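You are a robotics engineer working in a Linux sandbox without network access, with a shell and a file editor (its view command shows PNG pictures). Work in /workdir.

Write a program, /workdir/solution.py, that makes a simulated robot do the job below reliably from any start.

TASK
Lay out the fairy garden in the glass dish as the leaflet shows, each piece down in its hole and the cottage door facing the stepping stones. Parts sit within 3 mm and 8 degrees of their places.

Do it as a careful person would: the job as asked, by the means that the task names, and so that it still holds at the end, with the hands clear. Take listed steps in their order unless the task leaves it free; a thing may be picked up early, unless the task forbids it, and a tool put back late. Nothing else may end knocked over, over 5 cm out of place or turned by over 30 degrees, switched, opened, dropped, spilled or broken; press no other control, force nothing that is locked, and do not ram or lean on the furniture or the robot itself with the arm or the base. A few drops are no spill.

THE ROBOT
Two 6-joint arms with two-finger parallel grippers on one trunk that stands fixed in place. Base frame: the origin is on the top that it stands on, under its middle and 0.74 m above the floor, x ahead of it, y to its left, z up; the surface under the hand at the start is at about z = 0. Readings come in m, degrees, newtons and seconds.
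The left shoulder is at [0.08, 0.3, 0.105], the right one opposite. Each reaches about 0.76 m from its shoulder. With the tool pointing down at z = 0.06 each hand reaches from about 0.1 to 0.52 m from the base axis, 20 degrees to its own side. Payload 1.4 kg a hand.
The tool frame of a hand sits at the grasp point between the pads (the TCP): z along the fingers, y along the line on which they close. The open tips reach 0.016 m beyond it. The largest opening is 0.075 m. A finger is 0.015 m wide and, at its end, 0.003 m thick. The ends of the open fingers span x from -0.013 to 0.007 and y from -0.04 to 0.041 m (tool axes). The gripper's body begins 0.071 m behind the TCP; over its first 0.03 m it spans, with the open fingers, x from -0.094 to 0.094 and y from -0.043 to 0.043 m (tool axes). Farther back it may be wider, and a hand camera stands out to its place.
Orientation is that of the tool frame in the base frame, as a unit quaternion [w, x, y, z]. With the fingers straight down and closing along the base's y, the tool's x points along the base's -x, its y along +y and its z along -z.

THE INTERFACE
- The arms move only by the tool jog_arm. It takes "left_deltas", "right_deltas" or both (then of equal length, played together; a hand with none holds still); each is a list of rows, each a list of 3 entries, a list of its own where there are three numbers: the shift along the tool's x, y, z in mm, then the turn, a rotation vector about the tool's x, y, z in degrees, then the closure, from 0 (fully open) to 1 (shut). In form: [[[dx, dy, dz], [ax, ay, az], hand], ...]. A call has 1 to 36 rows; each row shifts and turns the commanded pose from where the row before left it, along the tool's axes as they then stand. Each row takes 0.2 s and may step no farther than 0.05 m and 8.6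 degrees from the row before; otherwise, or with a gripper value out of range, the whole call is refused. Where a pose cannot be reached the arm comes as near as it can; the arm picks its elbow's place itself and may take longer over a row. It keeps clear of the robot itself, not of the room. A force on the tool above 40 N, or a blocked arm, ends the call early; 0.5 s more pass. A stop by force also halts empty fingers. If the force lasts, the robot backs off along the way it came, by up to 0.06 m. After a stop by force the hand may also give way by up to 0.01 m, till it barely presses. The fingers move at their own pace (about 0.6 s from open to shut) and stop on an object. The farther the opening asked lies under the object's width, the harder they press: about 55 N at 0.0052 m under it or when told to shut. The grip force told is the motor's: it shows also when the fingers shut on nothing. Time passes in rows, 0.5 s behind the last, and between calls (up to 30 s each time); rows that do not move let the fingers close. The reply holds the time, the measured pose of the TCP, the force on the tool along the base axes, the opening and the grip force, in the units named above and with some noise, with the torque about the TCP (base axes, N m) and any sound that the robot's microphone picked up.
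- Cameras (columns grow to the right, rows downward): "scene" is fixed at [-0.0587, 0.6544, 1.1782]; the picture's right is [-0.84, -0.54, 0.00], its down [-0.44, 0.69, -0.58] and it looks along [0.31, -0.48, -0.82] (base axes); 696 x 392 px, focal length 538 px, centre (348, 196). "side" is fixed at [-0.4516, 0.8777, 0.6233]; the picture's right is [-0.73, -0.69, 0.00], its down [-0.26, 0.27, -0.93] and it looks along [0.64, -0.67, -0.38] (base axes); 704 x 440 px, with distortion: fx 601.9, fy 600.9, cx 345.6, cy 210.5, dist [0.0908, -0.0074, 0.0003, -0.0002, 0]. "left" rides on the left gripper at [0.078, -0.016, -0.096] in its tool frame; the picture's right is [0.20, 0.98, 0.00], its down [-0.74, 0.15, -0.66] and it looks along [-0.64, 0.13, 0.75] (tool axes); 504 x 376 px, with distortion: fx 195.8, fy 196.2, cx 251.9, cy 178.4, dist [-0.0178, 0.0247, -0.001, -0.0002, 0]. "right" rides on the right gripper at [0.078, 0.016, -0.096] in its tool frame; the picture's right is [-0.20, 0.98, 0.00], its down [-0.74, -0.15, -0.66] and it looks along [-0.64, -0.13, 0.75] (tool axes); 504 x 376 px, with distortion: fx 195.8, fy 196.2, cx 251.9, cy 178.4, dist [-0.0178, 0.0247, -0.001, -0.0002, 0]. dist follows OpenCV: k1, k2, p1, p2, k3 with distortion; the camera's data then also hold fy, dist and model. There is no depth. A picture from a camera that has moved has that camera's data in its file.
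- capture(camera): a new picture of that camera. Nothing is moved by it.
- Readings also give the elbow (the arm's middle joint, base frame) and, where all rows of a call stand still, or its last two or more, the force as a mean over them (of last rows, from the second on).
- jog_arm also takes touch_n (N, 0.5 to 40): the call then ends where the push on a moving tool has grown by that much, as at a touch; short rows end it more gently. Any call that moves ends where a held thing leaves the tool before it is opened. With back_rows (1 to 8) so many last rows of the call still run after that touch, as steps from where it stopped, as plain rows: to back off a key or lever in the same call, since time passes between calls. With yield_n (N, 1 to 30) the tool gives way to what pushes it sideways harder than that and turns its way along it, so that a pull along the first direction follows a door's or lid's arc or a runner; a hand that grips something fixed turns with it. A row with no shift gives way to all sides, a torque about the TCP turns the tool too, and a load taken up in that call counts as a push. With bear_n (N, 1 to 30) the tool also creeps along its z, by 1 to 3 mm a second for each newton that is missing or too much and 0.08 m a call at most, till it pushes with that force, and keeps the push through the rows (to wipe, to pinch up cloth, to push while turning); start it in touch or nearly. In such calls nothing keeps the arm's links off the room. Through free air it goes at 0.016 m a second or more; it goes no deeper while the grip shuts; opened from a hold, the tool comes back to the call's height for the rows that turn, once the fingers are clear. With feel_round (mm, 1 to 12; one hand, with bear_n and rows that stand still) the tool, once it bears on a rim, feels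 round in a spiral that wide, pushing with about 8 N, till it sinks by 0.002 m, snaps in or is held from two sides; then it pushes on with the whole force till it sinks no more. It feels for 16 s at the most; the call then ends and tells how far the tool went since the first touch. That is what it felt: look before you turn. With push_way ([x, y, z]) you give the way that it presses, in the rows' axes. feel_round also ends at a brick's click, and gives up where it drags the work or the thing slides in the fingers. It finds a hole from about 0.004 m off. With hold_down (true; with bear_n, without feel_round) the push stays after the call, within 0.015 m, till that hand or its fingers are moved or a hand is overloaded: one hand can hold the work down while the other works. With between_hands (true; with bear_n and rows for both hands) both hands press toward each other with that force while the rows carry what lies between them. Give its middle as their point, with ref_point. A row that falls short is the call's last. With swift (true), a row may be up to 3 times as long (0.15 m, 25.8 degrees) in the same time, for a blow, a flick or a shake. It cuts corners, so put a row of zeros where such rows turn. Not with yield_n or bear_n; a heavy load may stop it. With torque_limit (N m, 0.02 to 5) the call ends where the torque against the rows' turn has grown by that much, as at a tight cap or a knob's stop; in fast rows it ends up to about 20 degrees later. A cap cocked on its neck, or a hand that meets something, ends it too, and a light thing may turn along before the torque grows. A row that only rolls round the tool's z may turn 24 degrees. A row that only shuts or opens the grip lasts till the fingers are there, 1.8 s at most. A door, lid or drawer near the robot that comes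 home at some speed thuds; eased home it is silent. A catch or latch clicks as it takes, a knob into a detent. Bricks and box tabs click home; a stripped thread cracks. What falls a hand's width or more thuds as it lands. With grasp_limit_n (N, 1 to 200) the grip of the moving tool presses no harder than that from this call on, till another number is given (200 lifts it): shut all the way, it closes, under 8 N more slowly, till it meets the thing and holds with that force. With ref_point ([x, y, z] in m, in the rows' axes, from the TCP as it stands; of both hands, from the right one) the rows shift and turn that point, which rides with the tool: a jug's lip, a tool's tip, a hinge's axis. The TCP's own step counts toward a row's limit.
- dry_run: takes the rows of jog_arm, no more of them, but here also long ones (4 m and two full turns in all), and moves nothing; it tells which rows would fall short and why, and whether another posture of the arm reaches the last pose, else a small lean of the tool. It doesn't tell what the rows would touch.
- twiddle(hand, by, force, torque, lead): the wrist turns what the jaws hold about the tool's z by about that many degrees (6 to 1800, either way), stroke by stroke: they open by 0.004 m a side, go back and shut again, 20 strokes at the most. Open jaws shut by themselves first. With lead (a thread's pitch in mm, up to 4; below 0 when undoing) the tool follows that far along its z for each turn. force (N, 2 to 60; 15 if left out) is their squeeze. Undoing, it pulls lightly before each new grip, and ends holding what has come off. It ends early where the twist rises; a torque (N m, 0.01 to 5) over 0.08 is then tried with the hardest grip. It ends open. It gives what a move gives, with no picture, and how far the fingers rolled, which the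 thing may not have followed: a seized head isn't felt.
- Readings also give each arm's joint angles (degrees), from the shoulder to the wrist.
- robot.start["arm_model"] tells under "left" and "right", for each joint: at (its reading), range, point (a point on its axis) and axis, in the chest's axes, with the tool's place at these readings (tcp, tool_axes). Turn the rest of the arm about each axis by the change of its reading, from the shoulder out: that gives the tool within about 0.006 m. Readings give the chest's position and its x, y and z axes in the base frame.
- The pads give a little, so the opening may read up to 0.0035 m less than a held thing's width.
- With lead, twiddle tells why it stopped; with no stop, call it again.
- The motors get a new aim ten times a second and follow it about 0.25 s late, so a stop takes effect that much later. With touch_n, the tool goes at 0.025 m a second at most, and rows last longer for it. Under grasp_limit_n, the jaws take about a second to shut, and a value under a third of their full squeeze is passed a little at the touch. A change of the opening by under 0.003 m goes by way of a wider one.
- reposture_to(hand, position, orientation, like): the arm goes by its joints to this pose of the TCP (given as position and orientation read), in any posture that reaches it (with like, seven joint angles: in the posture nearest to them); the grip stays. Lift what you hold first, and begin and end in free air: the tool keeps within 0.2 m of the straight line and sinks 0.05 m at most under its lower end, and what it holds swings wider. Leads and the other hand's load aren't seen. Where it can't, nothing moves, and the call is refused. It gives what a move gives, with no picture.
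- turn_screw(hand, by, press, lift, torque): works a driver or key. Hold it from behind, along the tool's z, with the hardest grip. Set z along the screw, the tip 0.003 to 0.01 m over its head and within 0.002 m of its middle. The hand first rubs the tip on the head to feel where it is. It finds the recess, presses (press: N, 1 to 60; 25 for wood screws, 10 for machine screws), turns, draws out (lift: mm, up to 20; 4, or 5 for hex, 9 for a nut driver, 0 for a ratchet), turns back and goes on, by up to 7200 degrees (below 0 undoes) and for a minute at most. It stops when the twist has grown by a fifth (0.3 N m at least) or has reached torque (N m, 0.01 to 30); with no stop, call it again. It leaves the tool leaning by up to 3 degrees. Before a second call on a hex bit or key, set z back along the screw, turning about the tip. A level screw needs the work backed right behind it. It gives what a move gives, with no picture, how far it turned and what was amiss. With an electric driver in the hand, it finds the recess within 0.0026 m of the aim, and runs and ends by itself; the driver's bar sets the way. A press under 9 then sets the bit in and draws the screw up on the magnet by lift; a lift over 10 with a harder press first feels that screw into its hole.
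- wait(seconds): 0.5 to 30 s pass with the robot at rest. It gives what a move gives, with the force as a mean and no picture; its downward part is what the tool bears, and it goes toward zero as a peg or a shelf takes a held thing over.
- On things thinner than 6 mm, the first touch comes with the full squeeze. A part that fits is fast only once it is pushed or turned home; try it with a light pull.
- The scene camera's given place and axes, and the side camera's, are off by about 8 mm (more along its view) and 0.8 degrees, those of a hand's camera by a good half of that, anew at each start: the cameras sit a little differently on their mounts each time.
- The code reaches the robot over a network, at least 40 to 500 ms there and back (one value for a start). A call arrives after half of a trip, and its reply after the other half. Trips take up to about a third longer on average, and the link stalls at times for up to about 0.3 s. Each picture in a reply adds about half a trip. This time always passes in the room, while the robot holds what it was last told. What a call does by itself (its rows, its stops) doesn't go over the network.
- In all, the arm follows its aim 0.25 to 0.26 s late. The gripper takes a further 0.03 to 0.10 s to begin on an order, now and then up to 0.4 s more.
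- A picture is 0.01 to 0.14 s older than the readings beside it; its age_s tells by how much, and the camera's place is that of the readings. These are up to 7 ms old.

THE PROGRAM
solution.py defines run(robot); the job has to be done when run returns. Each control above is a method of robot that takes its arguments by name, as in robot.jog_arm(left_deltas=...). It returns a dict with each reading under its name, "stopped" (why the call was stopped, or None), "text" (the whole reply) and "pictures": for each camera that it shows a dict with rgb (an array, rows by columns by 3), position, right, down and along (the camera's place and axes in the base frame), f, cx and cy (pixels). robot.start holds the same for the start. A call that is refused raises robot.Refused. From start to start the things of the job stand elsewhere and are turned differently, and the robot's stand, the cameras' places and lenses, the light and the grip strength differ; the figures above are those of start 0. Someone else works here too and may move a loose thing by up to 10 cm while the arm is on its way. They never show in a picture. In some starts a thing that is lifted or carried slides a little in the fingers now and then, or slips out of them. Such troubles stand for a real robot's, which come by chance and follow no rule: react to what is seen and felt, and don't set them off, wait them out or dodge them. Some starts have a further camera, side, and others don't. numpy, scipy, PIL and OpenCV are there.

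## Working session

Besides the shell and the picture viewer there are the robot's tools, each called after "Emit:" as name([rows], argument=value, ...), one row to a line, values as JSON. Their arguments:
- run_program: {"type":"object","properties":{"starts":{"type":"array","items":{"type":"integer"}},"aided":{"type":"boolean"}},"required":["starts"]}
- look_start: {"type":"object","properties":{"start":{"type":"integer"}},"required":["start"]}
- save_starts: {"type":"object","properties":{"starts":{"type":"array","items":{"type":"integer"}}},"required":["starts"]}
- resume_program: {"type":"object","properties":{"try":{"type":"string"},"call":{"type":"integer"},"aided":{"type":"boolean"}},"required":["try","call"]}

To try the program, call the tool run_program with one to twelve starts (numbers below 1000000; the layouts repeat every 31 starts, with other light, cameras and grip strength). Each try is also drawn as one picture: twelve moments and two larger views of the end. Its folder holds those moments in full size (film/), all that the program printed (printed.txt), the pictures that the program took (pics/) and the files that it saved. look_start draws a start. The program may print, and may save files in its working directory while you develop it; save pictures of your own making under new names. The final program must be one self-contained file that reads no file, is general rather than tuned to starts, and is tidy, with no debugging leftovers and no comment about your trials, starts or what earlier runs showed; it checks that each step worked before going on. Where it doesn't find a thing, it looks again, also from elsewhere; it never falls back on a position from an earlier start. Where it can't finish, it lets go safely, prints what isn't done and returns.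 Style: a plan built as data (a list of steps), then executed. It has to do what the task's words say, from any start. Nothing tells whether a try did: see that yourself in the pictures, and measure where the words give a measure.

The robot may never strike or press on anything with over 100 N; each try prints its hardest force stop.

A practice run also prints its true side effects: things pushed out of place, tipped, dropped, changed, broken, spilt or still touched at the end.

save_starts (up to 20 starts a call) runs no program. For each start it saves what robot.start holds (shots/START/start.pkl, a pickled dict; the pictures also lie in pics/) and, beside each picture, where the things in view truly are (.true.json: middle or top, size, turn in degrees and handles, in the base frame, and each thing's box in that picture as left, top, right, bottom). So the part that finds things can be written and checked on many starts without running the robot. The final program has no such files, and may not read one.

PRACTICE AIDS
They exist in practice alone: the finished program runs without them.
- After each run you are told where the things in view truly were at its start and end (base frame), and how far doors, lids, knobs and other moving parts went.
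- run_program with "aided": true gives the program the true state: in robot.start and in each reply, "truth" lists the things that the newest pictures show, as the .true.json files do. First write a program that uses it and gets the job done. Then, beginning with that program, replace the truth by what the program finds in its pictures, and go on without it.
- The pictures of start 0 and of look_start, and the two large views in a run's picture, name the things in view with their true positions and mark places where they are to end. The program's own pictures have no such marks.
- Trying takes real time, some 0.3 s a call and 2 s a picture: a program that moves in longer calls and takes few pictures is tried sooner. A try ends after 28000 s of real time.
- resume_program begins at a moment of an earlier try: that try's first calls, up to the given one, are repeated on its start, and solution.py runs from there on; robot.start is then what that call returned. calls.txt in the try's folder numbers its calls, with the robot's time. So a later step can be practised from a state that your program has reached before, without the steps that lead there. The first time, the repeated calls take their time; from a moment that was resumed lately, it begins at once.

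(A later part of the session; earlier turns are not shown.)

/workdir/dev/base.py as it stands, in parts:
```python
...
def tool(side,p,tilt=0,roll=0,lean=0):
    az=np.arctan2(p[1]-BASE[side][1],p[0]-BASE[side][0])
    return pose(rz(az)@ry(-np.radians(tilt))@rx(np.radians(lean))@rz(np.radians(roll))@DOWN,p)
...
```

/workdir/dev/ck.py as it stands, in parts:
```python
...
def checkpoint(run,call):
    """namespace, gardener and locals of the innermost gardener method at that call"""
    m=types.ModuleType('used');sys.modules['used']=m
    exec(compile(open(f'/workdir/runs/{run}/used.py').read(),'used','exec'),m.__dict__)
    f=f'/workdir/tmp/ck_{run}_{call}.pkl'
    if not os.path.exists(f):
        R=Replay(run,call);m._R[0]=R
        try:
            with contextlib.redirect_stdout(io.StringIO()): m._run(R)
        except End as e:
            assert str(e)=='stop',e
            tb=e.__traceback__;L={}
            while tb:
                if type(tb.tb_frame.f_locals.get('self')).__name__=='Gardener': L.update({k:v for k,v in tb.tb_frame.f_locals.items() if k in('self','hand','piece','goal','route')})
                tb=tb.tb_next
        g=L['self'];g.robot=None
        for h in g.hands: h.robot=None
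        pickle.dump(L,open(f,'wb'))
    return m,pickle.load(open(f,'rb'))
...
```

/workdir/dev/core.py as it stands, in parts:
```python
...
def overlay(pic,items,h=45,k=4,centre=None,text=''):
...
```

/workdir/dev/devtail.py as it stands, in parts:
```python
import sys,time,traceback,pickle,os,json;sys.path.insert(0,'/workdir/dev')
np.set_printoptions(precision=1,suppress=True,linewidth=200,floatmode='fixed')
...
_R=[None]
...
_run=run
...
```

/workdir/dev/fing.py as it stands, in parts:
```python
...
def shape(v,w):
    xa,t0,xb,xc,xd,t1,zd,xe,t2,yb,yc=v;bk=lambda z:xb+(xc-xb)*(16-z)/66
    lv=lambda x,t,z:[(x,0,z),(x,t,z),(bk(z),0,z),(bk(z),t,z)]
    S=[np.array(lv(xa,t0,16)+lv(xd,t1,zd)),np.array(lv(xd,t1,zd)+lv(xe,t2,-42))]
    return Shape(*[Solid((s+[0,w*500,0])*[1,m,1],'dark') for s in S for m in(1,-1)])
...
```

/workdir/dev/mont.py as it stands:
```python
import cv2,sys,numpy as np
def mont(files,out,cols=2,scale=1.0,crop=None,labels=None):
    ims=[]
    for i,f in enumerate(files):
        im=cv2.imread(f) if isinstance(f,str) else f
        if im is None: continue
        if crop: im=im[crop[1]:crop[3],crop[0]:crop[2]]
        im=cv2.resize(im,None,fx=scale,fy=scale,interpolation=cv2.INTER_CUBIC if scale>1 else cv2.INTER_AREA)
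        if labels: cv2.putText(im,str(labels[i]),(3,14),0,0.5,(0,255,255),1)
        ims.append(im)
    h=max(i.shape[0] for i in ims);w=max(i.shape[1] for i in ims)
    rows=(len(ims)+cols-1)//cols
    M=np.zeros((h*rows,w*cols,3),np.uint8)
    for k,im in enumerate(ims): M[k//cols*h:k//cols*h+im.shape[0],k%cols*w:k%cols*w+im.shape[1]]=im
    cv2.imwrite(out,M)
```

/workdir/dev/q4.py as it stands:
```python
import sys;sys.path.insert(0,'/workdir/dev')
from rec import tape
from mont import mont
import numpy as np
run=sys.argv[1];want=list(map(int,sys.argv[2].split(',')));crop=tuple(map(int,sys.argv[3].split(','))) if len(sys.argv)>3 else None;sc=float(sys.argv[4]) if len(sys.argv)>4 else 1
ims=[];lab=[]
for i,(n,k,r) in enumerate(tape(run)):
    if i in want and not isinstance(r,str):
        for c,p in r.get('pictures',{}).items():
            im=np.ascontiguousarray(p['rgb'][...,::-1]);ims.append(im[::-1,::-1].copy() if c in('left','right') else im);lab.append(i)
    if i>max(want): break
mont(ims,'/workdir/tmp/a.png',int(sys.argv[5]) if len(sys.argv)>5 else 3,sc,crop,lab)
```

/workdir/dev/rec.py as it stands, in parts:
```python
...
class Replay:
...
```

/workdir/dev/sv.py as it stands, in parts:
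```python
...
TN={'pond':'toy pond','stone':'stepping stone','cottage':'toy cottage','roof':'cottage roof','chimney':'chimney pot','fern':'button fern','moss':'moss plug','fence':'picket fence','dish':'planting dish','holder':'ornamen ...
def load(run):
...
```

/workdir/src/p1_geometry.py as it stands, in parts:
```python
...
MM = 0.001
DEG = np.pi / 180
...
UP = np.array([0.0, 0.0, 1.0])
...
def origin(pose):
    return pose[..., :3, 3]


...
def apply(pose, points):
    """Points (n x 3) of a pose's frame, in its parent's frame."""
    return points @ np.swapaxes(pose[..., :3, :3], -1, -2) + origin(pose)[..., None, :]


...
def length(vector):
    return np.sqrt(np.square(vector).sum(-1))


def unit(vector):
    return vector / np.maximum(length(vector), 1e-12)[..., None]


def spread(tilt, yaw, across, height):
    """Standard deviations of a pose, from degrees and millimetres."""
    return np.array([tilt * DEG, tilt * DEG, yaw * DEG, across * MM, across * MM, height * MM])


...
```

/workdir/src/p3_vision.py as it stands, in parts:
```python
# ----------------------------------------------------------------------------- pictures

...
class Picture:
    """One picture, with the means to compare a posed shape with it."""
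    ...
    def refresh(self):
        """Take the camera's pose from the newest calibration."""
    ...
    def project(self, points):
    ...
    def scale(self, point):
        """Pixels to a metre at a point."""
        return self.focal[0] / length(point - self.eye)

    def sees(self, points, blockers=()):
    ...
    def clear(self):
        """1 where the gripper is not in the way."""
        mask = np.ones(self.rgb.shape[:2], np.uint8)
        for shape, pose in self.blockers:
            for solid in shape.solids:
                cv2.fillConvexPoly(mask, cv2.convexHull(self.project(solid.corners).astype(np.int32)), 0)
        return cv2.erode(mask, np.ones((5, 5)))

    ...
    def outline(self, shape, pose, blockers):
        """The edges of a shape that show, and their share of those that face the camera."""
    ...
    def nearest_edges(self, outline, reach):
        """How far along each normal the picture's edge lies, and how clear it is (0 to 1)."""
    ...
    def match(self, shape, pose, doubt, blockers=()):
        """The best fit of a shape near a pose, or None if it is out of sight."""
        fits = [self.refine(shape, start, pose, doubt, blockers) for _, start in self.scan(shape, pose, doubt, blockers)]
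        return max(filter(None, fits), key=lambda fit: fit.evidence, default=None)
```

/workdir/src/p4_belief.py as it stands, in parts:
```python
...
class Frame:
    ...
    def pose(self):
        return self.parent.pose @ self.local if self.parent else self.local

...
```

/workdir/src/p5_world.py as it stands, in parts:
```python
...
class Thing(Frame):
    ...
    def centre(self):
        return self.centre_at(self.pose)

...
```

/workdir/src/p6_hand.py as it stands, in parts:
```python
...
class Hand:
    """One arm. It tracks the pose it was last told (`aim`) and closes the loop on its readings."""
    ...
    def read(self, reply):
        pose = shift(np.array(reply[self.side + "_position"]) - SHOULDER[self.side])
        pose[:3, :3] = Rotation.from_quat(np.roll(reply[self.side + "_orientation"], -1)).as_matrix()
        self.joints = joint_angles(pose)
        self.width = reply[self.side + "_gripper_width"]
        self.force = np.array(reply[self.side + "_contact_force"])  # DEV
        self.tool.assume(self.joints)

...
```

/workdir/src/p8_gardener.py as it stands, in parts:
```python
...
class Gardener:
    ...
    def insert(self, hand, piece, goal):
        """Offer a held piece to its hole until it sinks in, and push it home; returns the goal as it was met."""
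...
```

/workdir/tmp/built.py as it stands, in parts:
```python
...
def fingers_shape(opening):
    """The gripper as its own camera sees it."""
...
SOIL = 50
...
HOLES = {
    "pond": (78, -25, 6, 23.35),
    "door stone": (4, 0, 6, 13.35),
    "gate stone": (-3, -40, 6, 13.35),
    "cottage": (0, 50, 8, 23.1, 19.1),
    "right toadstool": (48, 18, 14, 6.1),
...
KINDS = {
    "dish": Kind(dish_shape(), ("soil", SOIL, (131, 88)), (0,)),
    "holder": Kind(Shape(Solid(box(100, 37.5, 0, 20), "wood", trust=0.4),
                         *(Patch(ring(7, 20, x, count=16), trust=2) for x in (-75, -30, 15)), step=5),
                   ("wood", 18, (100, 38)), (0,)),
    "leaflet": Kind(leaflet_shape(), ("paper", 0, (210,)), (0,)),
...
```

```bash
cd /workdir; cat > dev/lg <<'E'
#!/bin/bash
# lg RUN from to [grep -v pattern]
awk -v a=$2 -v b=$3 '{if($1~/^[0-9]+$/)n=$1; if(n>=a&&n<=b)print}' /workdir/runs/$1/out.txt | uniq | grep -Ev "${4:-^$}" | sed -E 's/ +/ /g; s/\[ /[/g; s/-0\.0 /0 /g; s/([[ ])0\.0/\10/g' | cut -c1-${5:-170}
E
chmod +x dev/lg; dev/lg 016_start3 47 310 'facing'
```

```text
49 sight pond 0.80 [0 0 0 0 0.3 -0.0] | err [-1.0 1.0 0] tilt 0/0 foot 0
50 hover 0 [-1.0 -0.6 -3.0] [0 0.6 -0.1]
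51 sight pond 0.77 [0 0 0 0.1 0.1 -0.0] | err [-0.8 1.3 0] tilt 0/0 foot 0
52 hover 0 [-0.1 0.2 -1.3] [0 0 0.1]
54 down [0 -0.2 0.1 0.4 0 1.1] | err [-0.8 1.3 0] tilt 0/0 foot 0
55 held 41.90 [0 -0.2 0 -1.0 0 -1.7] | err [-2.0 3.1 0] tilt 0/0 foot 0
59 watch [79.2 78.5] [0.4 -0.7 0 0.1 0.3 0.7] | err [0.4 0.6 -0.9] tilt 1/1 foot 083
60 hover 0 [0.3 -0.4 5.2] [-0.6 0.1 0]
61 watch [80.2 74.1] [0 -0.3 0 -0.2 0 0.3] | err [1.1 0.1 -1.5] tilt 1/1 foot 052
63 hover 1 [-0.2 -0.7 3.2] [-0.3 -0.1 0.1]
65 landed 0 5.5 of 6.0 [-0.1 -0.1 0.1 0 -0.8 -0.5] [3.0 -4.6 7.8] | err [0.3 1.4 -2.4] tilt 0/1 foot 046
69 verify 0.94 True [-0.2 -0.2 0.2 0.2 -0.6 -0.5] | err [-0.2 0.4 -0.4] tilt 0/0 foot 044
72 verify 0.83 True [-0.2 -0.1 0.2 0.2 -0.2 -0.6] | err [0.3 0.4 -0.5] tilt 0/0 foot 044
72 ROUTE stone left cost 0.6 tilt 0 door stone [-32.1 39.8 73.2 61.9 0.7 -98.6]
75 sight stone 0.79 [0 0 0 0.3 0.4 -0.0] | err [-0.7 0.8 -0.5] tilt 0/0 foot 0
76 hover 0 [-0.7 0.7 -2.4] [0.5 0.2 -0.0]
77 sight stone 0.77 [0 0 0 -0.1 -0.1 -0.0] | err [-0.7 0.8 -0.5] tilt 0/0 foot 0
78 hover 0 [-0.3 -0.6 -3.2] [0.3 0.1 -0.0]
81 down [0.5 0.4 0 -0.3 0.2 0.3] | err [-0.7 0.8 -0.5] tilt 0/0 foot 0
82 held 22.50 [0 -0.2 0 -0.2 0 -3.0] | err [-2.1 0.9 -0.5] tilt 0/1 foot 0
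Setback with the stone: the stone can't be set down the way it is held.
86 watch [25.8 nan] [0.1 -1.2 0 -0.5 0.2 0.6] | err [-1.1 -0.5 -0.5] tilt 1/0 foot 034
87 hover 0 [2.1 -0.7 0] [-0.3 -0.1 -0.2]
88 watch [25.3 nan] [-0.1 -0.1 0 -0.2 0.1 0.3] | err [-1.0 -0.2 -1.8] tilt 0/2 foot 007
91 hover 2 [0.4 -0.7 3.4] [-0.5 -0.1 -0.1]
92 landed 0 1.0 of 0 [-0.4 0.4 -0.1 0.2 -0.6 1.0] [5.0 -3.2 6.3] | err [-1.3 -0.5 -1.5] tilt 1/2 foot 0
96 verify 0.55 False | err [-1.2 -0.7 -0.5] tilt 0/0 foot 0
96 ROUTE stone left cost 0.8 tilt 0 door stone [-41.0 52.1 51.4 71.4 0.8 48.5]
99 sight stone 0.54 [0 0 -0.2 0.2 0.2 -0.0] | err [-1.0 -0.5 -0.5] tilt 0/0 foot 0
100 hover 0 [0.5 0.2 3.5] [-0.5 -0.5 0.3]
101 sight stone 0.21 [0 0 0 0 0 0] | err [-1.2 -0.4 -0.5] tilt 0/0 foot 0
Setback with the stone: the stone is not where it was.
Looking for the stone.
125 find stone [(0.63, 3.41, 439, 30, 0, 0), (0.51, 2.37, 499, 57, 12, 72)]
125 searched stone True | err [66.9 24.5 5.7] tilt 80/0 foot 0
Setback with the stone: no hand can take the stone where it lies.
125 ROUTE stone left cost 0.4 tilt 0 gate stone [13.9 43.5 67.8 64.0 0 -51.9]
128 sight stone 0.77 [0 0 0 0.3 0.6 -0.0] | err [0.3 1.7 -0.5] tilt 0/0 foot 0
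129 hover 0 [1.7 0.6 1.2] [-0.2 -0.4 -0.3]
130 sight stone 0.70 [0 0 0 -0.2 0 0] | err [0.2 1.7 -0.5] tilt 0/0 foot 0
132 hover 1 [0.3 -0.4 -0.9] [-0.1 0.2 -0.0]
135 down [-0.2 0.4 0 -0.4 -0.8 -0.7] | err [0.2 1.7 -0.5] tilt 0/0 foot 0
136 held 22.40 [0 0.3 0 0.9 0 0.6] | err [-0.8 2.7 -0.5] tilt 0/0 foot 0
140 watch [48.3 74.5] [-0.1 -2.0 0 -1.5 0.5 -0.5] | err [0.2 -0.4 -1.2] tilt 1/1 foot 078
141 hover 0 [-1.3 1.4 -5.9] [0.7 0.1 -0.1]
142 watch [54.0 69.0] [-0.1 -0.3 0 -0.1 0.1 0.2] | err [0.7 -0.6 -1.6] tilt 1/1 foot 063
145 hover 2 [0.8 0.1 1.0] [0 -0.2 0.3]
147 landed 0 5.9 of 6.0 [0.3 0 0.3 0.5 1.2 -0.1] [1.7 -3.8 8.1] | err [0.5 -0.9 -1.4] tilt 0/2 foot 045
151 verify 0.90 True [0.1 -0.2 0 -0.2 -0.3 -0.2] | err [0.6 -0.5 -0.7] tilt 0/0 foot 044
154 verify 0.92 True [0.3 0 0 -0.2 -0.3 -0.4] | err [0.6 -0.6 -0.8] tilt 0/0 foot 044
154 ROUTE cottage right cost 0.5 tilt 5 cottage [-1.2 2.5 122.0 52.0 0 2.0]
159 sight cottage 0.88 [0 0 0.1 0 0.1 -0.0] | err [-2.2 -2.7 0] tilt 0/0 foot 0
160 hover 0 [0.6 -0.2 -0.1] [0.2 -0.2 -0.2]
161 sight cottage 0.81 [0 0 0 0 -0.1 -0.0] | err [-2.2 -2.9 0] tilt 0/0 foot 0
162 hover 0 [0.3 -0.1 0.3] [-0.3 0.1 0.1]
165 down [-0.2 0.2 0.2 -0.1 0.2 0.5] | err [-2.2 -3.0 0] tilt 0/0 foot 0
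166 held 35.40 [0 0.1 0 0.3 0 -1.1] | err [-1.2 -2.9 0] tilt 0/0 foot 0
170 watch [66.9 76.2] [0 -0.3 0 0.4 -0.1 0.2] | err [-0.3 0.9 -0.2] tilt 1/1 foot 082
171 hover 0 [-0.6 1.7 1.8] [0 -0.1 -0.2]
172 watch [72.7 73.0] [0.1 0 0 0 -0.1 0] | err [0.8 0.8 -1.4] tilt 0/1 foot 055
174 hover 1 [-0.5 -0.3 -1.3] [0 0.1 0.1]
177 landed 0 9.5 of 8.0 [0 0 0.2 -0.4 0.3 1.5] [2.6 3.3 10.0] | err [0.1 -0.4 -1.5] tilt 0/0 foot 042
181 verify 0.89 True [-0.2 0.1 -0.1 0.2 0.6 -0.4] | err [0.3 -0.3 -0.3] tilt 0/0 foot 042
184 verify 0.67 True [0 0.1 -0.1 0.4 0.9 -0.2] | err [0.6 -0.4 -0.2] tilt 0/0 foot 042
184 ROUTE roof right cost 1.1 tilt 10 cottage top [-37.2 -13.8 138.7 48.3 -5.3 -33.4]
187 sight roof 0.63 [0 0 -0.1 0.1 0.1 0] | err [-1.3 -2.5 -0.5] tilt 0/0 foot 0
188 hover 0 [0.1 -2.0 0.6] [0 -0.3 0.2]
189 sight roof 0.59 [0 0 0 -0.1 0 -0.0] | err [-1.4 -2.5 -0.5] tilt 0/0 foot 0
190 hover 0 [0 -0.5 0.2] [-0.1 -0.1 0.1]
192 down [-0.1 -0.1 0.1 -0.1 0.1 -0.7] | err [-1.4 -2.5 -0.5] tilt 0/0 foot 0
193 held 51.00 [0 -0.1 0 -0.8 0 -0.3] | err [-1.4 -3.2 -0.5] tilt 0/0 foot 0
197 watch [66.0 58.8] [-0.1 0.8 -0.1 1.4 -0.1 -0.2] | err [0.3 -0.1 -1.2] tilt 1/1 foot 0.116
198 hover 0 [-1.3 1.9 0.3] [0.1 -0.5 -0.2]
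199 watch [67.8 50.6] [-0.1 0.1 -0.1 0.2 0.1 -0.1] | err [0.5 0.4 -0.9] tilt 0/1 foot 09
200 hover 0 [-0.7 -0.1 0.1] [0 0.1 0.1]
202 landed 0 1.1 of 9.0 [-0.6 0.6 0.1 -1.0 -0.6 -7.9] [2.1 2.4 8.4] | err [-0.2 -1.5 -1.8] tilt 1/2 foot 083
204 hover 0 [-0.6 -0.1 -2.1] [-0.1 0.3 -0.1]
205 watch [66.1 44.0] [0 0 -0.1 0 0 -0.1] | err [-0.1 -0.4 -0.6] tilt 0/1 foot 092
206 hover 0 [-0.7 0.1 -0.8] [-0.1 0 -0.1]
209 landed 1 7.6 of 9.0 [-0.4 0.2 -0.3 0.2 0.7 -0.8] [0.7 3.1 8.5] | err [-0.2 -0.8 -1.0] tilt 0/1 foot 076
213 verify 0.62 True [-0.4 -0.1 0.1 0.4 0.1 0.2] | err [0.4 -0.3 -1.6] tilt 1/0 foot 076
216 verify 0.56 True [0.1 0.2 0.1 0.1 0 0.8] | err [0.1 -0.2 -0.9] tilt 0/0 foot 076
216 ROUTE chimney right cost 3.1 tilt 15 roof peg [23.5 4.1 123.4 51.2 14.1 81.9]
219 sight chimney 0.76 [0 0 0 0 -0.2 0] | err [-1.3 -1.6 -0.1] tilt 0/0 foot 0
220 hover 0 [1.5 0.5 0.9] [0.1 0 -0.0]
221 sight chimney 0.55 [0 0 0 0 -0.1 -0.0] | err [-1.3 -1.7 -0.1] tilt 0/0 foot 0
222 hover 0 [0.2 0.7 -1.1] [-0.3 0 0.1]
224 down [-0.3 0 0.1 -0.1 1.1 -0.1] | err [-1.3 -1.6 -0.1] tilt 0/0 foot 0
225 held 12.70 [0 -0.2 0 0.6 0 -0.9] | err [-1.9 -2.0 -0.1] tilt 0/0 foot 0
229 watch [52.0 56.8] [0 -1.9 0 -1.1 -0.2 0] | err [-1.1 0.5 -0.4] tilt 3/1 foot 0.149
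230 hover 0 [0.5 -1.1 0.9] [-0.1 0.1 -0.1]
231 watch [45.6 60.6] [0.1 -0.5 0 -0.3 -0.1 0.3] | err [-0.1 0.1 -1.2] tilt 1/2 foot 0.122
232 hover 0 [-0.2 -0.3 -1.1] [-0.2 0.1 0.1]
235 landed 0 11.1 of 4.9 [-0.4 0.5 0.2 -1.0 0 0.1] [2.3 2.4 8.5] | err [1.0 -0.1 -0.6] tilt 1/2 foot 0.106
239 verify 0.73 True [-0.1 0.1 0 -0.1 -0.2 0] | err [0.3 -0.1 -0.5] tilt 0/0 foot 0.106
242 verify 0.73 True [-0.2 0 0 -0.1 -0.3 -0.1] | err [0.3 -0.1 -0.6] tilt 0/0 foot 0.106
242 ROUTE yellow toadstool right cost 3.4 tilt 20 right toadstool [-14.2 27.9 88.9 45.1 5.9 18.8]
245 sight yellow toadstool 0.46 [0 0 0 -0.4 0 0] | err [-1.7 -2.1 -0.7] tilt 0/0 foot 0
246 hover 0 [1.0 -0.7 -1.1] [0.1 -0.1 -0.1]
247 sight yellow toadstool 0.57 [0 0 0 -0.2 -0.1 -0.0] | err [-1.9 -2.2 -0.7] tilt 0/0 foot 0
248 hover 0 [0.3 -0.5 -0.8] [0 0.3 0]
250 down [0 0.2 0.1 0.7 -0.4 0.5] | err [-1.9 -2.2 -0.7] tilt 0/0 foot 0
251 held 22.50 [0 0 0 -1.1 0 -0.6] | err [-3.0 -3.4 -0.7] tilt 0/0 foot 0
255 watch [49.0 80.4] [-0.4 -1.4 0 0.1 -0.1 -0.4] | err [-0.4 -0.6 0.6] tilt 0/1 foot 075
256 hover 0 [-0.2 -0.1 1.4] [0.5 -0.2 -0.0]
257 watch [57.1 77.0] [0 -0.5 0 0.2 0.1 -0.5] | err [-0.6 -1.5 0.6] tilt 0/2 foot 053
259 hover 1 [0 -0.7 -1.3] [-0.2 -0.1 -0.1]
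261 landed 0 0.4 of 14.0 [0 -0.1 0.1 0.1 0.3 -13.6] [2.1 0.8 8.9] | err [-0.5 -1.9 0.9] tilt 0/2 foot 048
263 hover 0 [0.3 0.2 -1.1] [0 0 0.1]
264 watch [57.8 76.3] [0.2 -0.4 0 0.2 0 -0.6] | err [-0.8 -1.8 1.7] tilt 0/2 foot 055
267 hover 2 [0 0 1.3] [0.1 -0.2 0]
270 landed 1 12.0 of 14.0 [0 0 0 0.8 1.5 -1.8] [1.6 0.5 9.6] | err [-1.3 -2.1 1.1] tilt 0/2 foot 035
274 shifted yellow toadstool 8.11 1.00 [6.0 -5.9 -0.1 0.4 0.4 6.3]
274 verify 0.75 False [6.3 5.0 -0.1 -0.4 0.5 5.8] | err [-1.3 -2.4 4.9] tilt 8/0 foot 036
277 shifted yellow toadstool 18.39 1.00 [-12.5 -1.5 0 0.2 -0.4 1.8]
277 verify 0.50 False [6.2 -7.3 0.6 0.1 0.7 7.6] | err [-1.6 1.9 6.6] tilt 10/0 foot 036
277 ROUTE yellow toadstool left cost 0.8 tilt 11 right toadstool [-62.3 24.4 82.2 56.5 2.2 64.6]
282 sight yellow toadstool 0.51 [-0.4 1.5 0 0.9 -0.7 -1.3] | err [-1.9 0.7 5.3] tilt 9/0 foot 036
283 hover 0 [1.5 0.5 -1.4] [0.2 -0.1 -0.0]
284 sight yellow toadstool 0.14 [0 0 0 0 0 0] | err [-1.4 0.4 4.8] tilt 9/0 foot 036
Setback with the yellow toadstool: the yellow toadstool is not where it was.
Looking for the yellow toadstool.
308 stands yellow toadstool 0.57 [5.8 0 -2.0]
308 shifted yellow toadstool 8.12 1.00 [12.8 4.9 -0.1 -2.0 0.5 2.6]
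308 shifted yellow toadstool 4.45 1.00 [-14.1 0.7 0 -0.7 0.2 -0.0]
308 searched yellow toadstool True | err [-1.4 1.1 5.6] tilt 8/0 foot 036
308 ROUTE yellow toadstool left cost 0.9 tilt 12 right toadstool [-59.4 25.9 79.6 59.4 8.7 69.3]
```

```bash
cd /workdir; python dev/q4.py 016_start3 86,88,101,257,274,277,282,284 130,40,330,240 1.7 4
```

```text
(no output)
```

View /workdir/tmp/a.png

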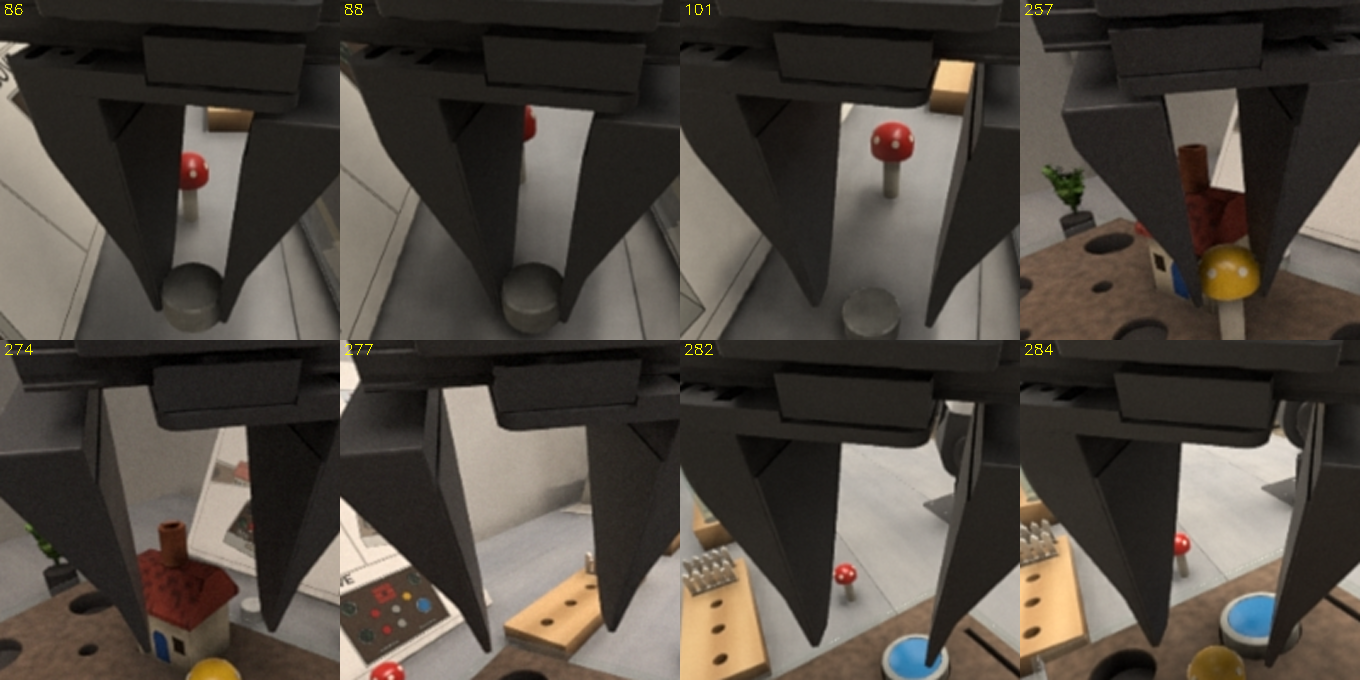

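```bash
cd /workdir; cat > dev/dump.py <<'E'
import sys,types,pickle,io,contextlib;sys.path.insert(0,'/workdir/dev')
from rec import *
for run in sys.argv[1:]:
    stop=None
    if ':' in run: run,stop=run.split(':');stop=int(stop)
    m=types.ModuleType('used');exec(compile(open(f'/workdir/runs/{run}/used.py').read(),'used','exec'),m.__dict__)
    R=Replay(run,stop);m._R[0]=R;out=[];pend=[]
    look,drive=m.Hand.look,m.Hand.drive
    def flush():
        for h,p,d in pend:
            p.refresh();d.update(cam=p.pose.copy(),tool=h.tool.pose.copy(),things=[(t.name,t.pose.copy(),t.known,t.seat.name if t.seat else None,t.held) for t in h.world.things]);out.append(d)
        pend.clear()
    def L(s):
        flush();p=look(s)
        if s.world.dish.known: pend.append((s,p,dict(run=run,call=R.n,data=R.last['pictures'][s.side],side=s.side,width=s.width,truth=R.last.get('truth'))))
        return p
    def D(s,*a,**k): flush();return drive(s,*a,**k)
    m.Hand.look,m.Hand.drive=L,D
    try:
        with contextlib.redirect_stdout(io.StringIO()): m._run(R)
    except (End,Exception) as e: print(run,repr(e))
    pickle.dump(out,open(f'/workdir/tmp/ds_{run}.pkl','wb'));print(run,len(out))
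E
(python dev/dump.py 016_start0 016_start2 016_start7 & python dev/dump.py 016_start3:1100 016_start4:1900 016_start5:130; wait)
```

```text
016_start3 End('stop')
016_start3 228
016_start4 End('stop')
016_start4 225
016_start5 End('stop')
016_start5 19
016_start0 188
016_start2 193
016_start7 108
```

```bash
cd /workdir; dev/lg 016_start2 440 510 'facing|hover'; echo; dev/lg 016_start2 590 860 'facing|hover' | grep -v "^[0-9]* watch" | head -70
```

```text
442 landed 0 1.3 of 15.4 [0.1 -0.1 0.2 1.7 -0.8 -14.7] [2.0 -3.4 7.0] | err [0.7 -2.0 -2.2] tilt 0/0 foot 05
445 watch [46.4 73.8] [0 0.2 0 0 0 0] | err [1.7 -1.1 -1.2] tilt 0/0 foot 058
452 landed 1 14.0 of 15.4 [0.4 0.5 -0.2 -0.4 1.3 -1.5] [3.4 -2.7 7.3] | err [0.3 -2.0 -1.4] tilt 1/1 foot 036
456 verify 0.49 True [-0.1 0.2 0 0.2 -0.5 -0.3] | err [-0.1 -0.3 -1.2] tilt 0/0 foot 034
459 verify 0.56 True [-0.2 0.1 0 0.1 -0.3 -0.3] | err [0.1 -0.1 -1.2] tilt 0/0 foot 034
459 ROUTE moss left cost 0.9 tilt 10 moss [1.8 -9.1 135.4 46.2 1.9 0.3]
462 sight moss 0.69 [0 0 0 0 0 0] | err [6.2 -1.2 0.1] tilt 0/0 foot 0
464 sight moss 0.65 [0 0 0 0 0 0] | err [6.2 -1.2 0.1] tilt 0/0 foot 0
468 down [-0.2 0.1 0.3 -1.0 0.2 -0.7] | err [6.2 -1.2 0.1] tilt 0/0 foot 0
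469 held 34.30 [0 0 0 0.9 0 0.2] | err [6.2 -1.3 0.1] tilt 0/0 foot 0
473 watch [51.7 70.6] [-0.3 -2.0 0 -0.3 0.4 -0.4] | err [-0.1 -0.7 -0.6] tilt 1/1 foot 078
475 watch [52.7 64.4] [-0.1 0.1 0 0 0 0.1] | err [0.7 -0.3 -0.6] tilt 0/2 foot 056
480 landed 0 10.3 of 10.0 [0.1 0.2 0 0.1 1.4 0.3] [0.9 -1.4 10.5] | err [-0.7 -1.3 -0.3] tilt 0/2 foot 04
484 shifted moss 14.47 1.00 [-8.8 -3.2 0 -0.6 3.7 2.2]
484 verify 0.54 False [2.0 -8.9 0 -3.0 0 1.3] | err [-1.9 4.7 1.1] tilt 9/0 foot 04
487 shifted moss 4.71 1.00 [0.3 0.8 -0.2 2.4 -3.8 -2.0]
487 verify 0.43 False [1.2 -7.8 0 0.8 1.5 -0.2] | err [0.3 0.9 -0.3] tilt 8/0 foot 04
487 ROUTE moss right cost 3.0 tilt 3 moss [66.6 40.8 61.7 75.6 -1.5 -26.0]
492 shifted moss 41.57 1.00 [18.0 -1.1 0.1 -2.0 -0.4 1.6]
492 sight moss 0.48 [17.8 -1.1 0 -1.8 -0.3 1.4] | err [3.5 -7.1 1.0] tilt 11/0 foot 04
Setback with the moss: the moss stands otherwise than it seemed.
492 ROUTE moss left cost 1.9 tilt 4 moss [-54.5 9.3 107.1 63.1 6.5 55.0]
497 shifted moss 41.35 1.00 [-18.0 2.6 -0.1 -0.2 4.1 2.8]
497 sight moss 0.50 [-17.5 2.6 -0.1 -0.2 2.9 1.3] | err [4.9 0.6 2.3] tilt 7/0 foot 04
Setback with the moss: the moss stands otherwise than it seemed.
497 ROUTE moss right cost 2.0 tilt 8 moss [65.3 36.1 68.6 68.3 -2.8 -15.4]
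502 shifted moss 7.51 1.00 [11.2 -1.4 0 0.6 -0.4 0.1]
502 sight moss 0.39 [11.0 -1.3 0 0.5 -0.3 -0.1] | err [5.1 -2.4 1.9] tilt 4/0 foot 04
504 shifted moss 33.49 1.00 [3.7 -1.2 0.1 -2.0 -4.9 -5.1]
504 sight moss 0.36 [3.6 -1.2 0.1 -1.7 -3.9 -5.3] | err [3.8 -8.0 -3.7] tilt 8/0 foot 04
507 down [-0.4 0.3 -0.2 -0.7 0 -5.6] | err [3.4 -7.8 -3.7] tilt 8/0 foot 04
Setback with the moss: something keeps the hand from getting down to the moss.
Setback with the moss: no hand can take the moss where it lies.
507 ROUTE fence right cost 0 tilt 1 left fence [-5.0 28.9 86.3 66.1 -0.8 -2.4]

592 landed 12 -0.7 of 10.0 [-0.3 0.3 0.1 1.1 -3.9 -11.7] [1.0 4.2 7.6] | err [0.8 -3.9 3.3] tilt 0/4 foot 047
598 landed 13 -3.4 of 10.0 [-0.2 0.3 0.1 3.4 -1.7 -14.4] [1.3 4.0 10.6] | err [0.5 -4.0 3.0] tilt 0/4 foot 05
602 landed 14 -3.5 of 10.0 [-0.5 -0.1 0.2 3.7 1.1 -14.5] [1.0 4.6 10.1] | err [0.3 -3.9 3.2] tilt 0/4 foot 05
610 landed 15 -3.0 of 10.0 [-0.1 0.3 0.1 2.8 3.3 -14.4] [-0.2 2.1 10.0] | err [0.1 -4.0 3.1] tilt 0/4 foot 05
614 landed 16 7.4 of 10.0 [0.2 -0.3 -0.3 0.1 5.2 -4.3] [0.4 3.5 12.3] | err [0 -3.8 2.9] tilt 0/3 foot 04
618 verify 0.61 True [-1.2 0.1 0.3 0.1 -0.3 0.4] | err [0.1 1.2 0] tilt 1/0 foot 04
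621 verify 0.55 True [-0.3 0 0.2 0.4 0.2 1.0] | err [0.3 0.9 0.7] tilt 0/0 foot 04
621 ROUTE fence right cost 0.1 tilt 0 right fence [-10.0 29.8 84.8 66.5 -1.3 -8.0]
624 sight fence 0.46 [-0.2 -0.1 -0.1 0 -0.2 -0.0] | err [4.2 -2.9 -0.4] tilt 0/0 foot 011
626 sight fence 0.54 [0.2 0 0.1 -0.1 0.1 -0.0] | err [4.1 -2.9 -0.4] tilt 0/0 foot 011
632 down [0.2 0.5 0 -1.3 0.7 -0.1] | err [4.1 -2.9 -0.4] tilt 0/0 foot 011
633 held 3.10 [0 0.5 0 1.4 0 -0.0] | err [4.1 -4.2 -0.4] tilt 0/0 foot 011
639 shifted fence 12.18 1.00 [-3.6 1.2 0.2 -1.1 -4.2 2.0]
643 landed 0 0.6 of 10.0 [-0.1 -0.1 -0.2 -0.1 0.5 -9.4] [0.9 1.1 11.8] | err [-0.2 -2.3 1.1] tilt 0/4 foot 046
646 shifted fence 19.60 1.00 [-6.0 -0.2 -1.9 0.2 -5.8 1.1]
652 landed 1 -6.0 of 10.0 [-0.8 0.4 0 -0.7 -0.6 -15.6] [0.2 2.4 13.3] | err [0.2 -6.4 2.3] tilt 1/11 foot 05
657 landed 2 -5.8 of 10.0 [-0.2 0.3 0 -0.7 -0.2 -15.8] [-0.8 -0.4 12.1] | err [0.3 -6.6 2.5] tilt 0/10 foot 05
662 landed 3 -2.9 of 10.0 [-0.3 0.5 -0.1 -2.4 -0.2 -15.7] [-3.1 1.2 15.2] | err [-0.1 -6.7 2.4] tilt 1/9 foot 05
665 landed 4 5.7 of 10.0 [0.1 -0.3 0 0.9 -2.0 -9.9] [-0.3 1.8 10.2] | err [-0.2 -6.7 2.6] tilt 0/9 foot 044
666 landed 4 6.5 of 10.0 [-0.7 0.1 0 1.0 -2.3 -9.2] [-0.7 -0.9 15.9] | err [-0.4 -6.7 1.8] tilt 1/10 foot 043
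670 shifted fence 51.34 1.00 [-12.3 -6.4 -0.8 0.2 1.5 3.2]
670 verify 0.65 False [4.8 -13.0 -0.7 -1.4 0.3 3.1] | err [-0.2 -5.4 -3.8] tilt 14/15 foot 04
673 verify 0.24 False [4.8 -13.0 -0.7 -1.4 0.3 3.1] | err [-0.2 -5.4 -3.8] tilt 14/15 foot 04
673 ROUTE fence right cost 0.4 tilt 9 right fence [65.7 12.1 103.8 69.7 6.3 -28.7]
676 sight fence 0.63 [0.1 -0.8 0.2 -0.4 0.5 -0.7] | err [4.4 -7.1 -4.5] tilt 14/15 foot 04
678 shifted fence 92.82 1.00 [-15.0 -6.7 -2.5 0.4 -2.0 7.8]
678 sight fence 0.62 [-15.0 -6.7 -2.4 0.4 -1.7 7.2] | err [3.2 -4.1 0.7] tilt 31/15 foot 04
Setback with the fence: the fence stands otherwise than it seemed.
678 ROUTE fence right cost 1.9 tilt 17 right fence [70.4 15.8 100.5 72.9 13.5 -22.3]
681 sight fence 0.70 [0 -0.1 0 -0.2 -0.3 0.4] | err [2.7 -4.2 1.1] tilt 31/15 foot 04
683 sight fence 0.58 [0 -0.8 -0.1 0 0.1 0.1] | err [2.5 -4.2 1.2] tilt 31/15 foot 04
686 down [0 0.1 0.3 0.1 -0.9 0.7] | err [2.5 -3.8 0.7] tilt 31/15 foot 04
687 held 3.40 [0 -0.1 0 0.9 0 -0.8] | err [5.7 -3.8 0.7] tilt 31/19 foot 04
691 shifted fence 71.47 1.00 [-7.1 -2.1 -4.5 -0.5 0.7 -15.9]
696 shifted fence 10.91 1.00 [-10.0 -2.6 0.5 1.8 -9.5 0.1]
703 landed 0 13.7 of 10.0 [-0.2 -0.1 0.6 0.2 -1.7 3.6] [-0.8 -1.1 10.7] | err [-1.6 -0.1 -16.0] tilt 0/63 foot 04
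707 verify 0.76 True [0.9 0 0.9 0.7 0.1 -0.5] | err [-1.5 4.6 -10.8] tilt 1/79 foot 04
710 verify 0.20 True [0.9 0 0.9 0.6 0.1 -0.5] | err [-1.5 4.6 -10.8] tilt 1/79 foot 04
715 shifted moss 61.95 1.00 [-11.3 -3.9 -0.1 -0.8 5.6 5.3]
718 shifted moss 36.11 1.00 [-0.9 14.0 -0.1 3.1 1.0 0.5]
729 shifted yellow toadstool 7.49 1.00 [5.5 8.1 0 -1.0 0 4.3]
729 inspect pond True [-0.1 0 0.3 0.3 -0.6 -0.6] | err [-0.8 0.2 -0.5] tilt 0/0 foot 044
729 inspect roof True [0.5 0.1 -0.1 -0.5 -0.4 1.3] | err [-0.7 0.3 0] tilt 1/0 foot 076
729 inspect fern True [-0.3 0.1 -0.2 -0.8 -0.7 0.4] | err [0.4 0.3 -0.5] tilt 0/0 foot 034
729 inspect fern True [-0.4 0 0 -0.2 -0.4 -0.0] | err [0 0.3 -0.9] tilt 0/0 foot 034
729 inspect moss False [-7.2 -5.7 0.7 -0.4 0.1 -3.3] | err [1.5 1.5 -3.4] tilt 9/0 foot 04
729 inspect red toadstool True [0.8 0.2 -0.2 -0.3 0 1.2] | err [-0.3 0.5 0.5] tilt 1/0 foot 036
729 inspect red toadstool True [1.0 -0.1 0 0.2 0.3 0.9] | err [-0.4 0.1 0.2] tilt 1/0 foot 036
729 inspect yellow toadstool False [-3.6 7.3 -0.6 -1.3 0.3 6.5] | err [1.6 -1.8 5.6] tilt 8/0 foot 036
729 inspect cottage True [0.1 0.2 -0.3 -0.5 0.5 0.1] | err [0.1 -0.4 0.2] tilt 0/0 foot 042
729 inspect chimney True [-0.1 0.1 -0.1 0.1 0.1 -0.0] | err [0.7 0 0.4] tilt 1/0 foot 0.106
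729 inspect stone True [0.6 0.1 -0.1 -0.4 -0.5 -0.2] | err [-0.2 0.4 -0.6] tilt 1/0 foot 044
729 inspect stone True [0.3 0.1 -0.1 0.2 -0.4 -0.2] | err [-0.4 0.8 -0.6] tilt 0/0 foot 044
729 inspect fence True [-0.8 -0.1 0.5 0.6 -0.5 1.2] | err [-0.1 0.7 0.8] tilt 1/0 foot 04
729 inspect fence True [1.9 -0.2 0.6 0.9 0.3 -0.5] | err [-1.5 4.3 -10.8] tilt 2/79 foot 04
729 ROUTE yellow toadstool right cost 11.6 tilt 28 right toadstool [36.0 11.9 101.1 61.8 -29.2 -71.3]
732 sight yellow toadstool 0.68 [0.9 -1.3 0 0.3 0.2 -0.5] | err [6.8 -4.0 5.1] tilt 8/0 foot 036
734 sight yellow toadstool 0.68 [-0.6 -0.7 0.1 0 0.2 -1.3] | err [6.1 -3.5 3.7] tilt 8/0 foot 036
737 down [0.1 0.3 0.2 -0.5 0.3 -0.4] | err [6.0 -3.4 3.2] tilt 8/0 foot 036
738 held 22.40 [0 0.2 0 0.4 0 -0.2] | err [6.4 -3.2 3.2] tilt 8/0 foot 036
742 shifted yellow toadstool 4.35 1.00 [-3.4 4.0 0.3 -3.4 -3.3 -0.7]
751 landed 0 -0.9 of 14.0 [-0.3 0.4 0 0.2 0.2 -15.0] [0.4 -0.4 6.5] | err [-1.7 -2.8 2.3] tilt 1/2 foot 048
756 landed 1 -1.3 of 14.0 [0 0.3 -0.1 -0.4 -0.7 -15.8] [0 0.2 8.7] | err [-1.0 -2.8 2.1] tilt 0/2 foot 049
762 landed 2 -0.2 of 14.0 [-0.2 0.2 0 -0.5 0 -15.1] [-0.7 -0.7 9.7] | err [-1.9 -2.5 1.5] tilt 0/2 foot 049
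768 landed 3 -1.1 of 14.0 [0.1 0.2 0 -2.7 -0.6 -16.2] [-0.7 0.8 10.3] | err [-1.6 -1.7 1.5] tilt 0/2 foot 05
771 landed 4 -1.1 of 14.0 [-0.2 0 0 1.0 -1.8 -16.2] [-0.6 -0.1 9.6] | err [-1.2 -2.7 1.5] tilt 0/2 foot 05
779 landed 5 13.4 of 14.0 [-0.1 0.5 0 0.4 1.5 -2.1] [-1.5 -0.4 10.2] | err [-1.8 -2.0 1.4] tilt 0/2 foot 036
783 shifted yellow toadstool 5.51 1.00 [4.8 -5.7 0.1 0.2 0.1 5.5]
783 verify 0.74 False [5.9 3.9 0.1 -0.2 0.3 5.0] | err [-2.1 -2.0 4.2] tilt 7/0 foot 036
786 shifted yellow toadstool 9.73 1.00 [-8.8 -3.8 0 1.4 -0.3 1.7]
```

```bash
cd /workdir; cat > dev/ds.py <<'E'
from core import *
from sv import TN
class Cam:
    def __init__(s,p): s.pose=p
def pic(d):
    p=Picture(d['data'],Cam(d['cam']));p.blockers=[(fingers_shape(round(d['width']/MM)),d['tool'])];p.joints=0;return p
def data(*runs):
    for f in sorted(glob.glob('/workdir/tmp/ds_*.pkl')):
        if not runs or any(r in f for r in runs): yield from pickle.load(open(f,'rb'))
def seated(d,name):
    "true poses of seated pieces, tied to the believed dish"
    D=d['things'][0][1];td=[u for u in d['truth'] if u['name']=='planting dish']
    for n,T,k,seat,held in d['things']:
        if name in n and seat in HOLES and td:
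            c=[u for u in d['truth'] if u['name']==TN.get(n,n)]
            if not c: continue
            u=min(c,key=lambda u:length(origin(T)[:2]-u['centre'][:2]))
            if u['tilt'] or abs(u['foot_top_z'][0]-(SOIL-HOLES[seat][2])*MM)>.0006 or length(origin(T)[:2]-u['centre'][:2])>.02: continue
            P=T.copy();P[:3,:3]=D[:3,:3];P[:3,3]=origin(D)+(np.array(u['centre'])-td[0]['centre'])*(1,1,0)+u['foot_top_z'][0]*UP
            yield n,P,T
def block(d,T): return [(KINDS[n].shape,P) for n,P,k,_,_ in d['things'] if k and P is not T]
E
cat > dev/o1.py <<'E'
from ds import *
ims=[];name=sys.argv[1];step=int(sys.argv[2]);h=int(sys.argv[3]);c=0
for d in data():
    for n,P,T in seated(d,name):
        p=pic(d);S=KINDS[n].shape;B=block(d,T)
        if p.scale(origin(P)+.03*UP)>1000 and p.sees(apply(P,S.corners[S.corners[:,2]>.02]),B).mean()>.85:
            c+=1
            if c%step==0 and len(ims)<18: ims.append(overlay(p,[(S,P,B)],h,240//(2*h),text=f"{d['run'][-2:]} {d['call']}",centre=origin(P)+(S.centre[2]+.005)*UP))
print(c);mont(ims,'/workdir/tmp/a.png',6)
E
cd dev; python o1.py toadstool 12 24
```

```text
518
```

View /workdir/tmp/a.png

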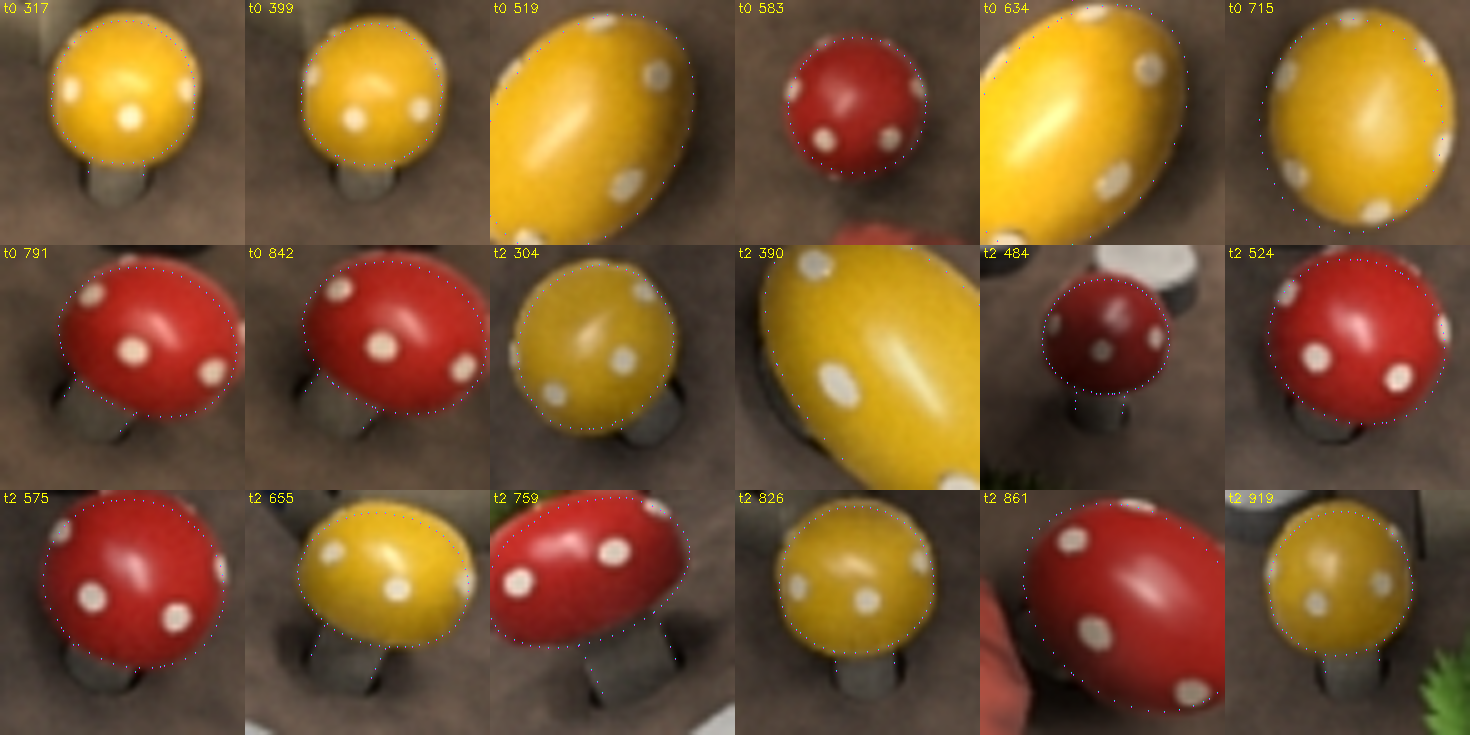

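```bash
cd /workdir/dev; cat > o2.py <<'E'
from ds import *
bins=np.arange(-60,91,15);rows=[]
H=np.eye(len(bins))*1e-2;g=np.zeros(len(bins));cnt=np.zeros(len(bins));stem=[]
for d in data():
    it=[(n,P,T) for n,P,T in seated(d,'toadstool')]+[(n,T,T) for n,T,k,s,h in d['things'] if 'toadst' in n and k and not s and not h and abs(T[2,3])<.001 and T[2,2]>.999]
    p=pic(d)
    for n,P,T in it:
        S=KINDS[n].shape;B=block(d,T);c=origin(P)+.035*UP
        if not(p.scale(c)>1000 and p.sees(apply(P,S.corners[S.corners[:,2]>.02]),B).mean()>.95 and abs(p.project(c)-p.middle).max()<170): continue
        f=p.match(S,P,np.diag(spread(0,0,1.5,1.5)**2),B)
        if not f or f.score<.4: continue
        o,_=p.outline(S,f.pose,B);off,cl=p.nearest_edges(o,2.5)
        sl=((p.project(o.point+1e-5*np.eye(3)[:,None])-o.pixel)*o.normal).sum(-1).T/1e-5
        nn=unit(sl);r=off/length(sl)+nn@(origin(f.pose)-origin(P));sg=np.sign(((o.point-origin(f.pose)-.035*UP)*nn).sum(1));nn*=sg[:,None];r=r*sg/MM
        keep=(o.point[:,2]-f.pose[2,3]>.0281)&(cl>.5)
        if keep.sum()<10: continue
        el=np.degrees(np.arcsin(nn[keep,2]));A=np.maximum(1-abs(el[:,None]-bins)/15,0);N=nn[keep]
        W=np.linalg.inv(np.eye(keep.sum())*.4**2+N@N.T*.8**2);H+=A.T@W@A;g+=A.T@W@r[keep];cnt+=A.sum(0)
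x=np.linalg.solve(H,g);C=KINDS['red toadstool'].shape.solids[0].corners/MM
h=np.array([np.mean([(C@(np.cos(e)*np.cos(a),np.cos(e)*np.sin(a),np.sin(e))).max() for a in np.linspace(0,1,30)]) for e in bins*DEG])
for b,c,a,v in zip(bins,cnt,x,h): print(b,int(c),round(a,2),round(v+a-33.5*np.sin(b*DEG),2))
E
python o2.py; python o1.py moss 4 40
```

```text
-60 230 -0.89 7.92
-45 1297 -0.08 9.8
-30 2719 0.29 11.28
-15 2994 -0.09 11.78
0 3274 -0.3 11.86
15 3880 0.55 12.74
30 3435 0.78 13.02
45 2112 1.51 13.57
60 708 1.33 12.97
75 39 0.76 12.41
90 0 0.0 11.0
78
```

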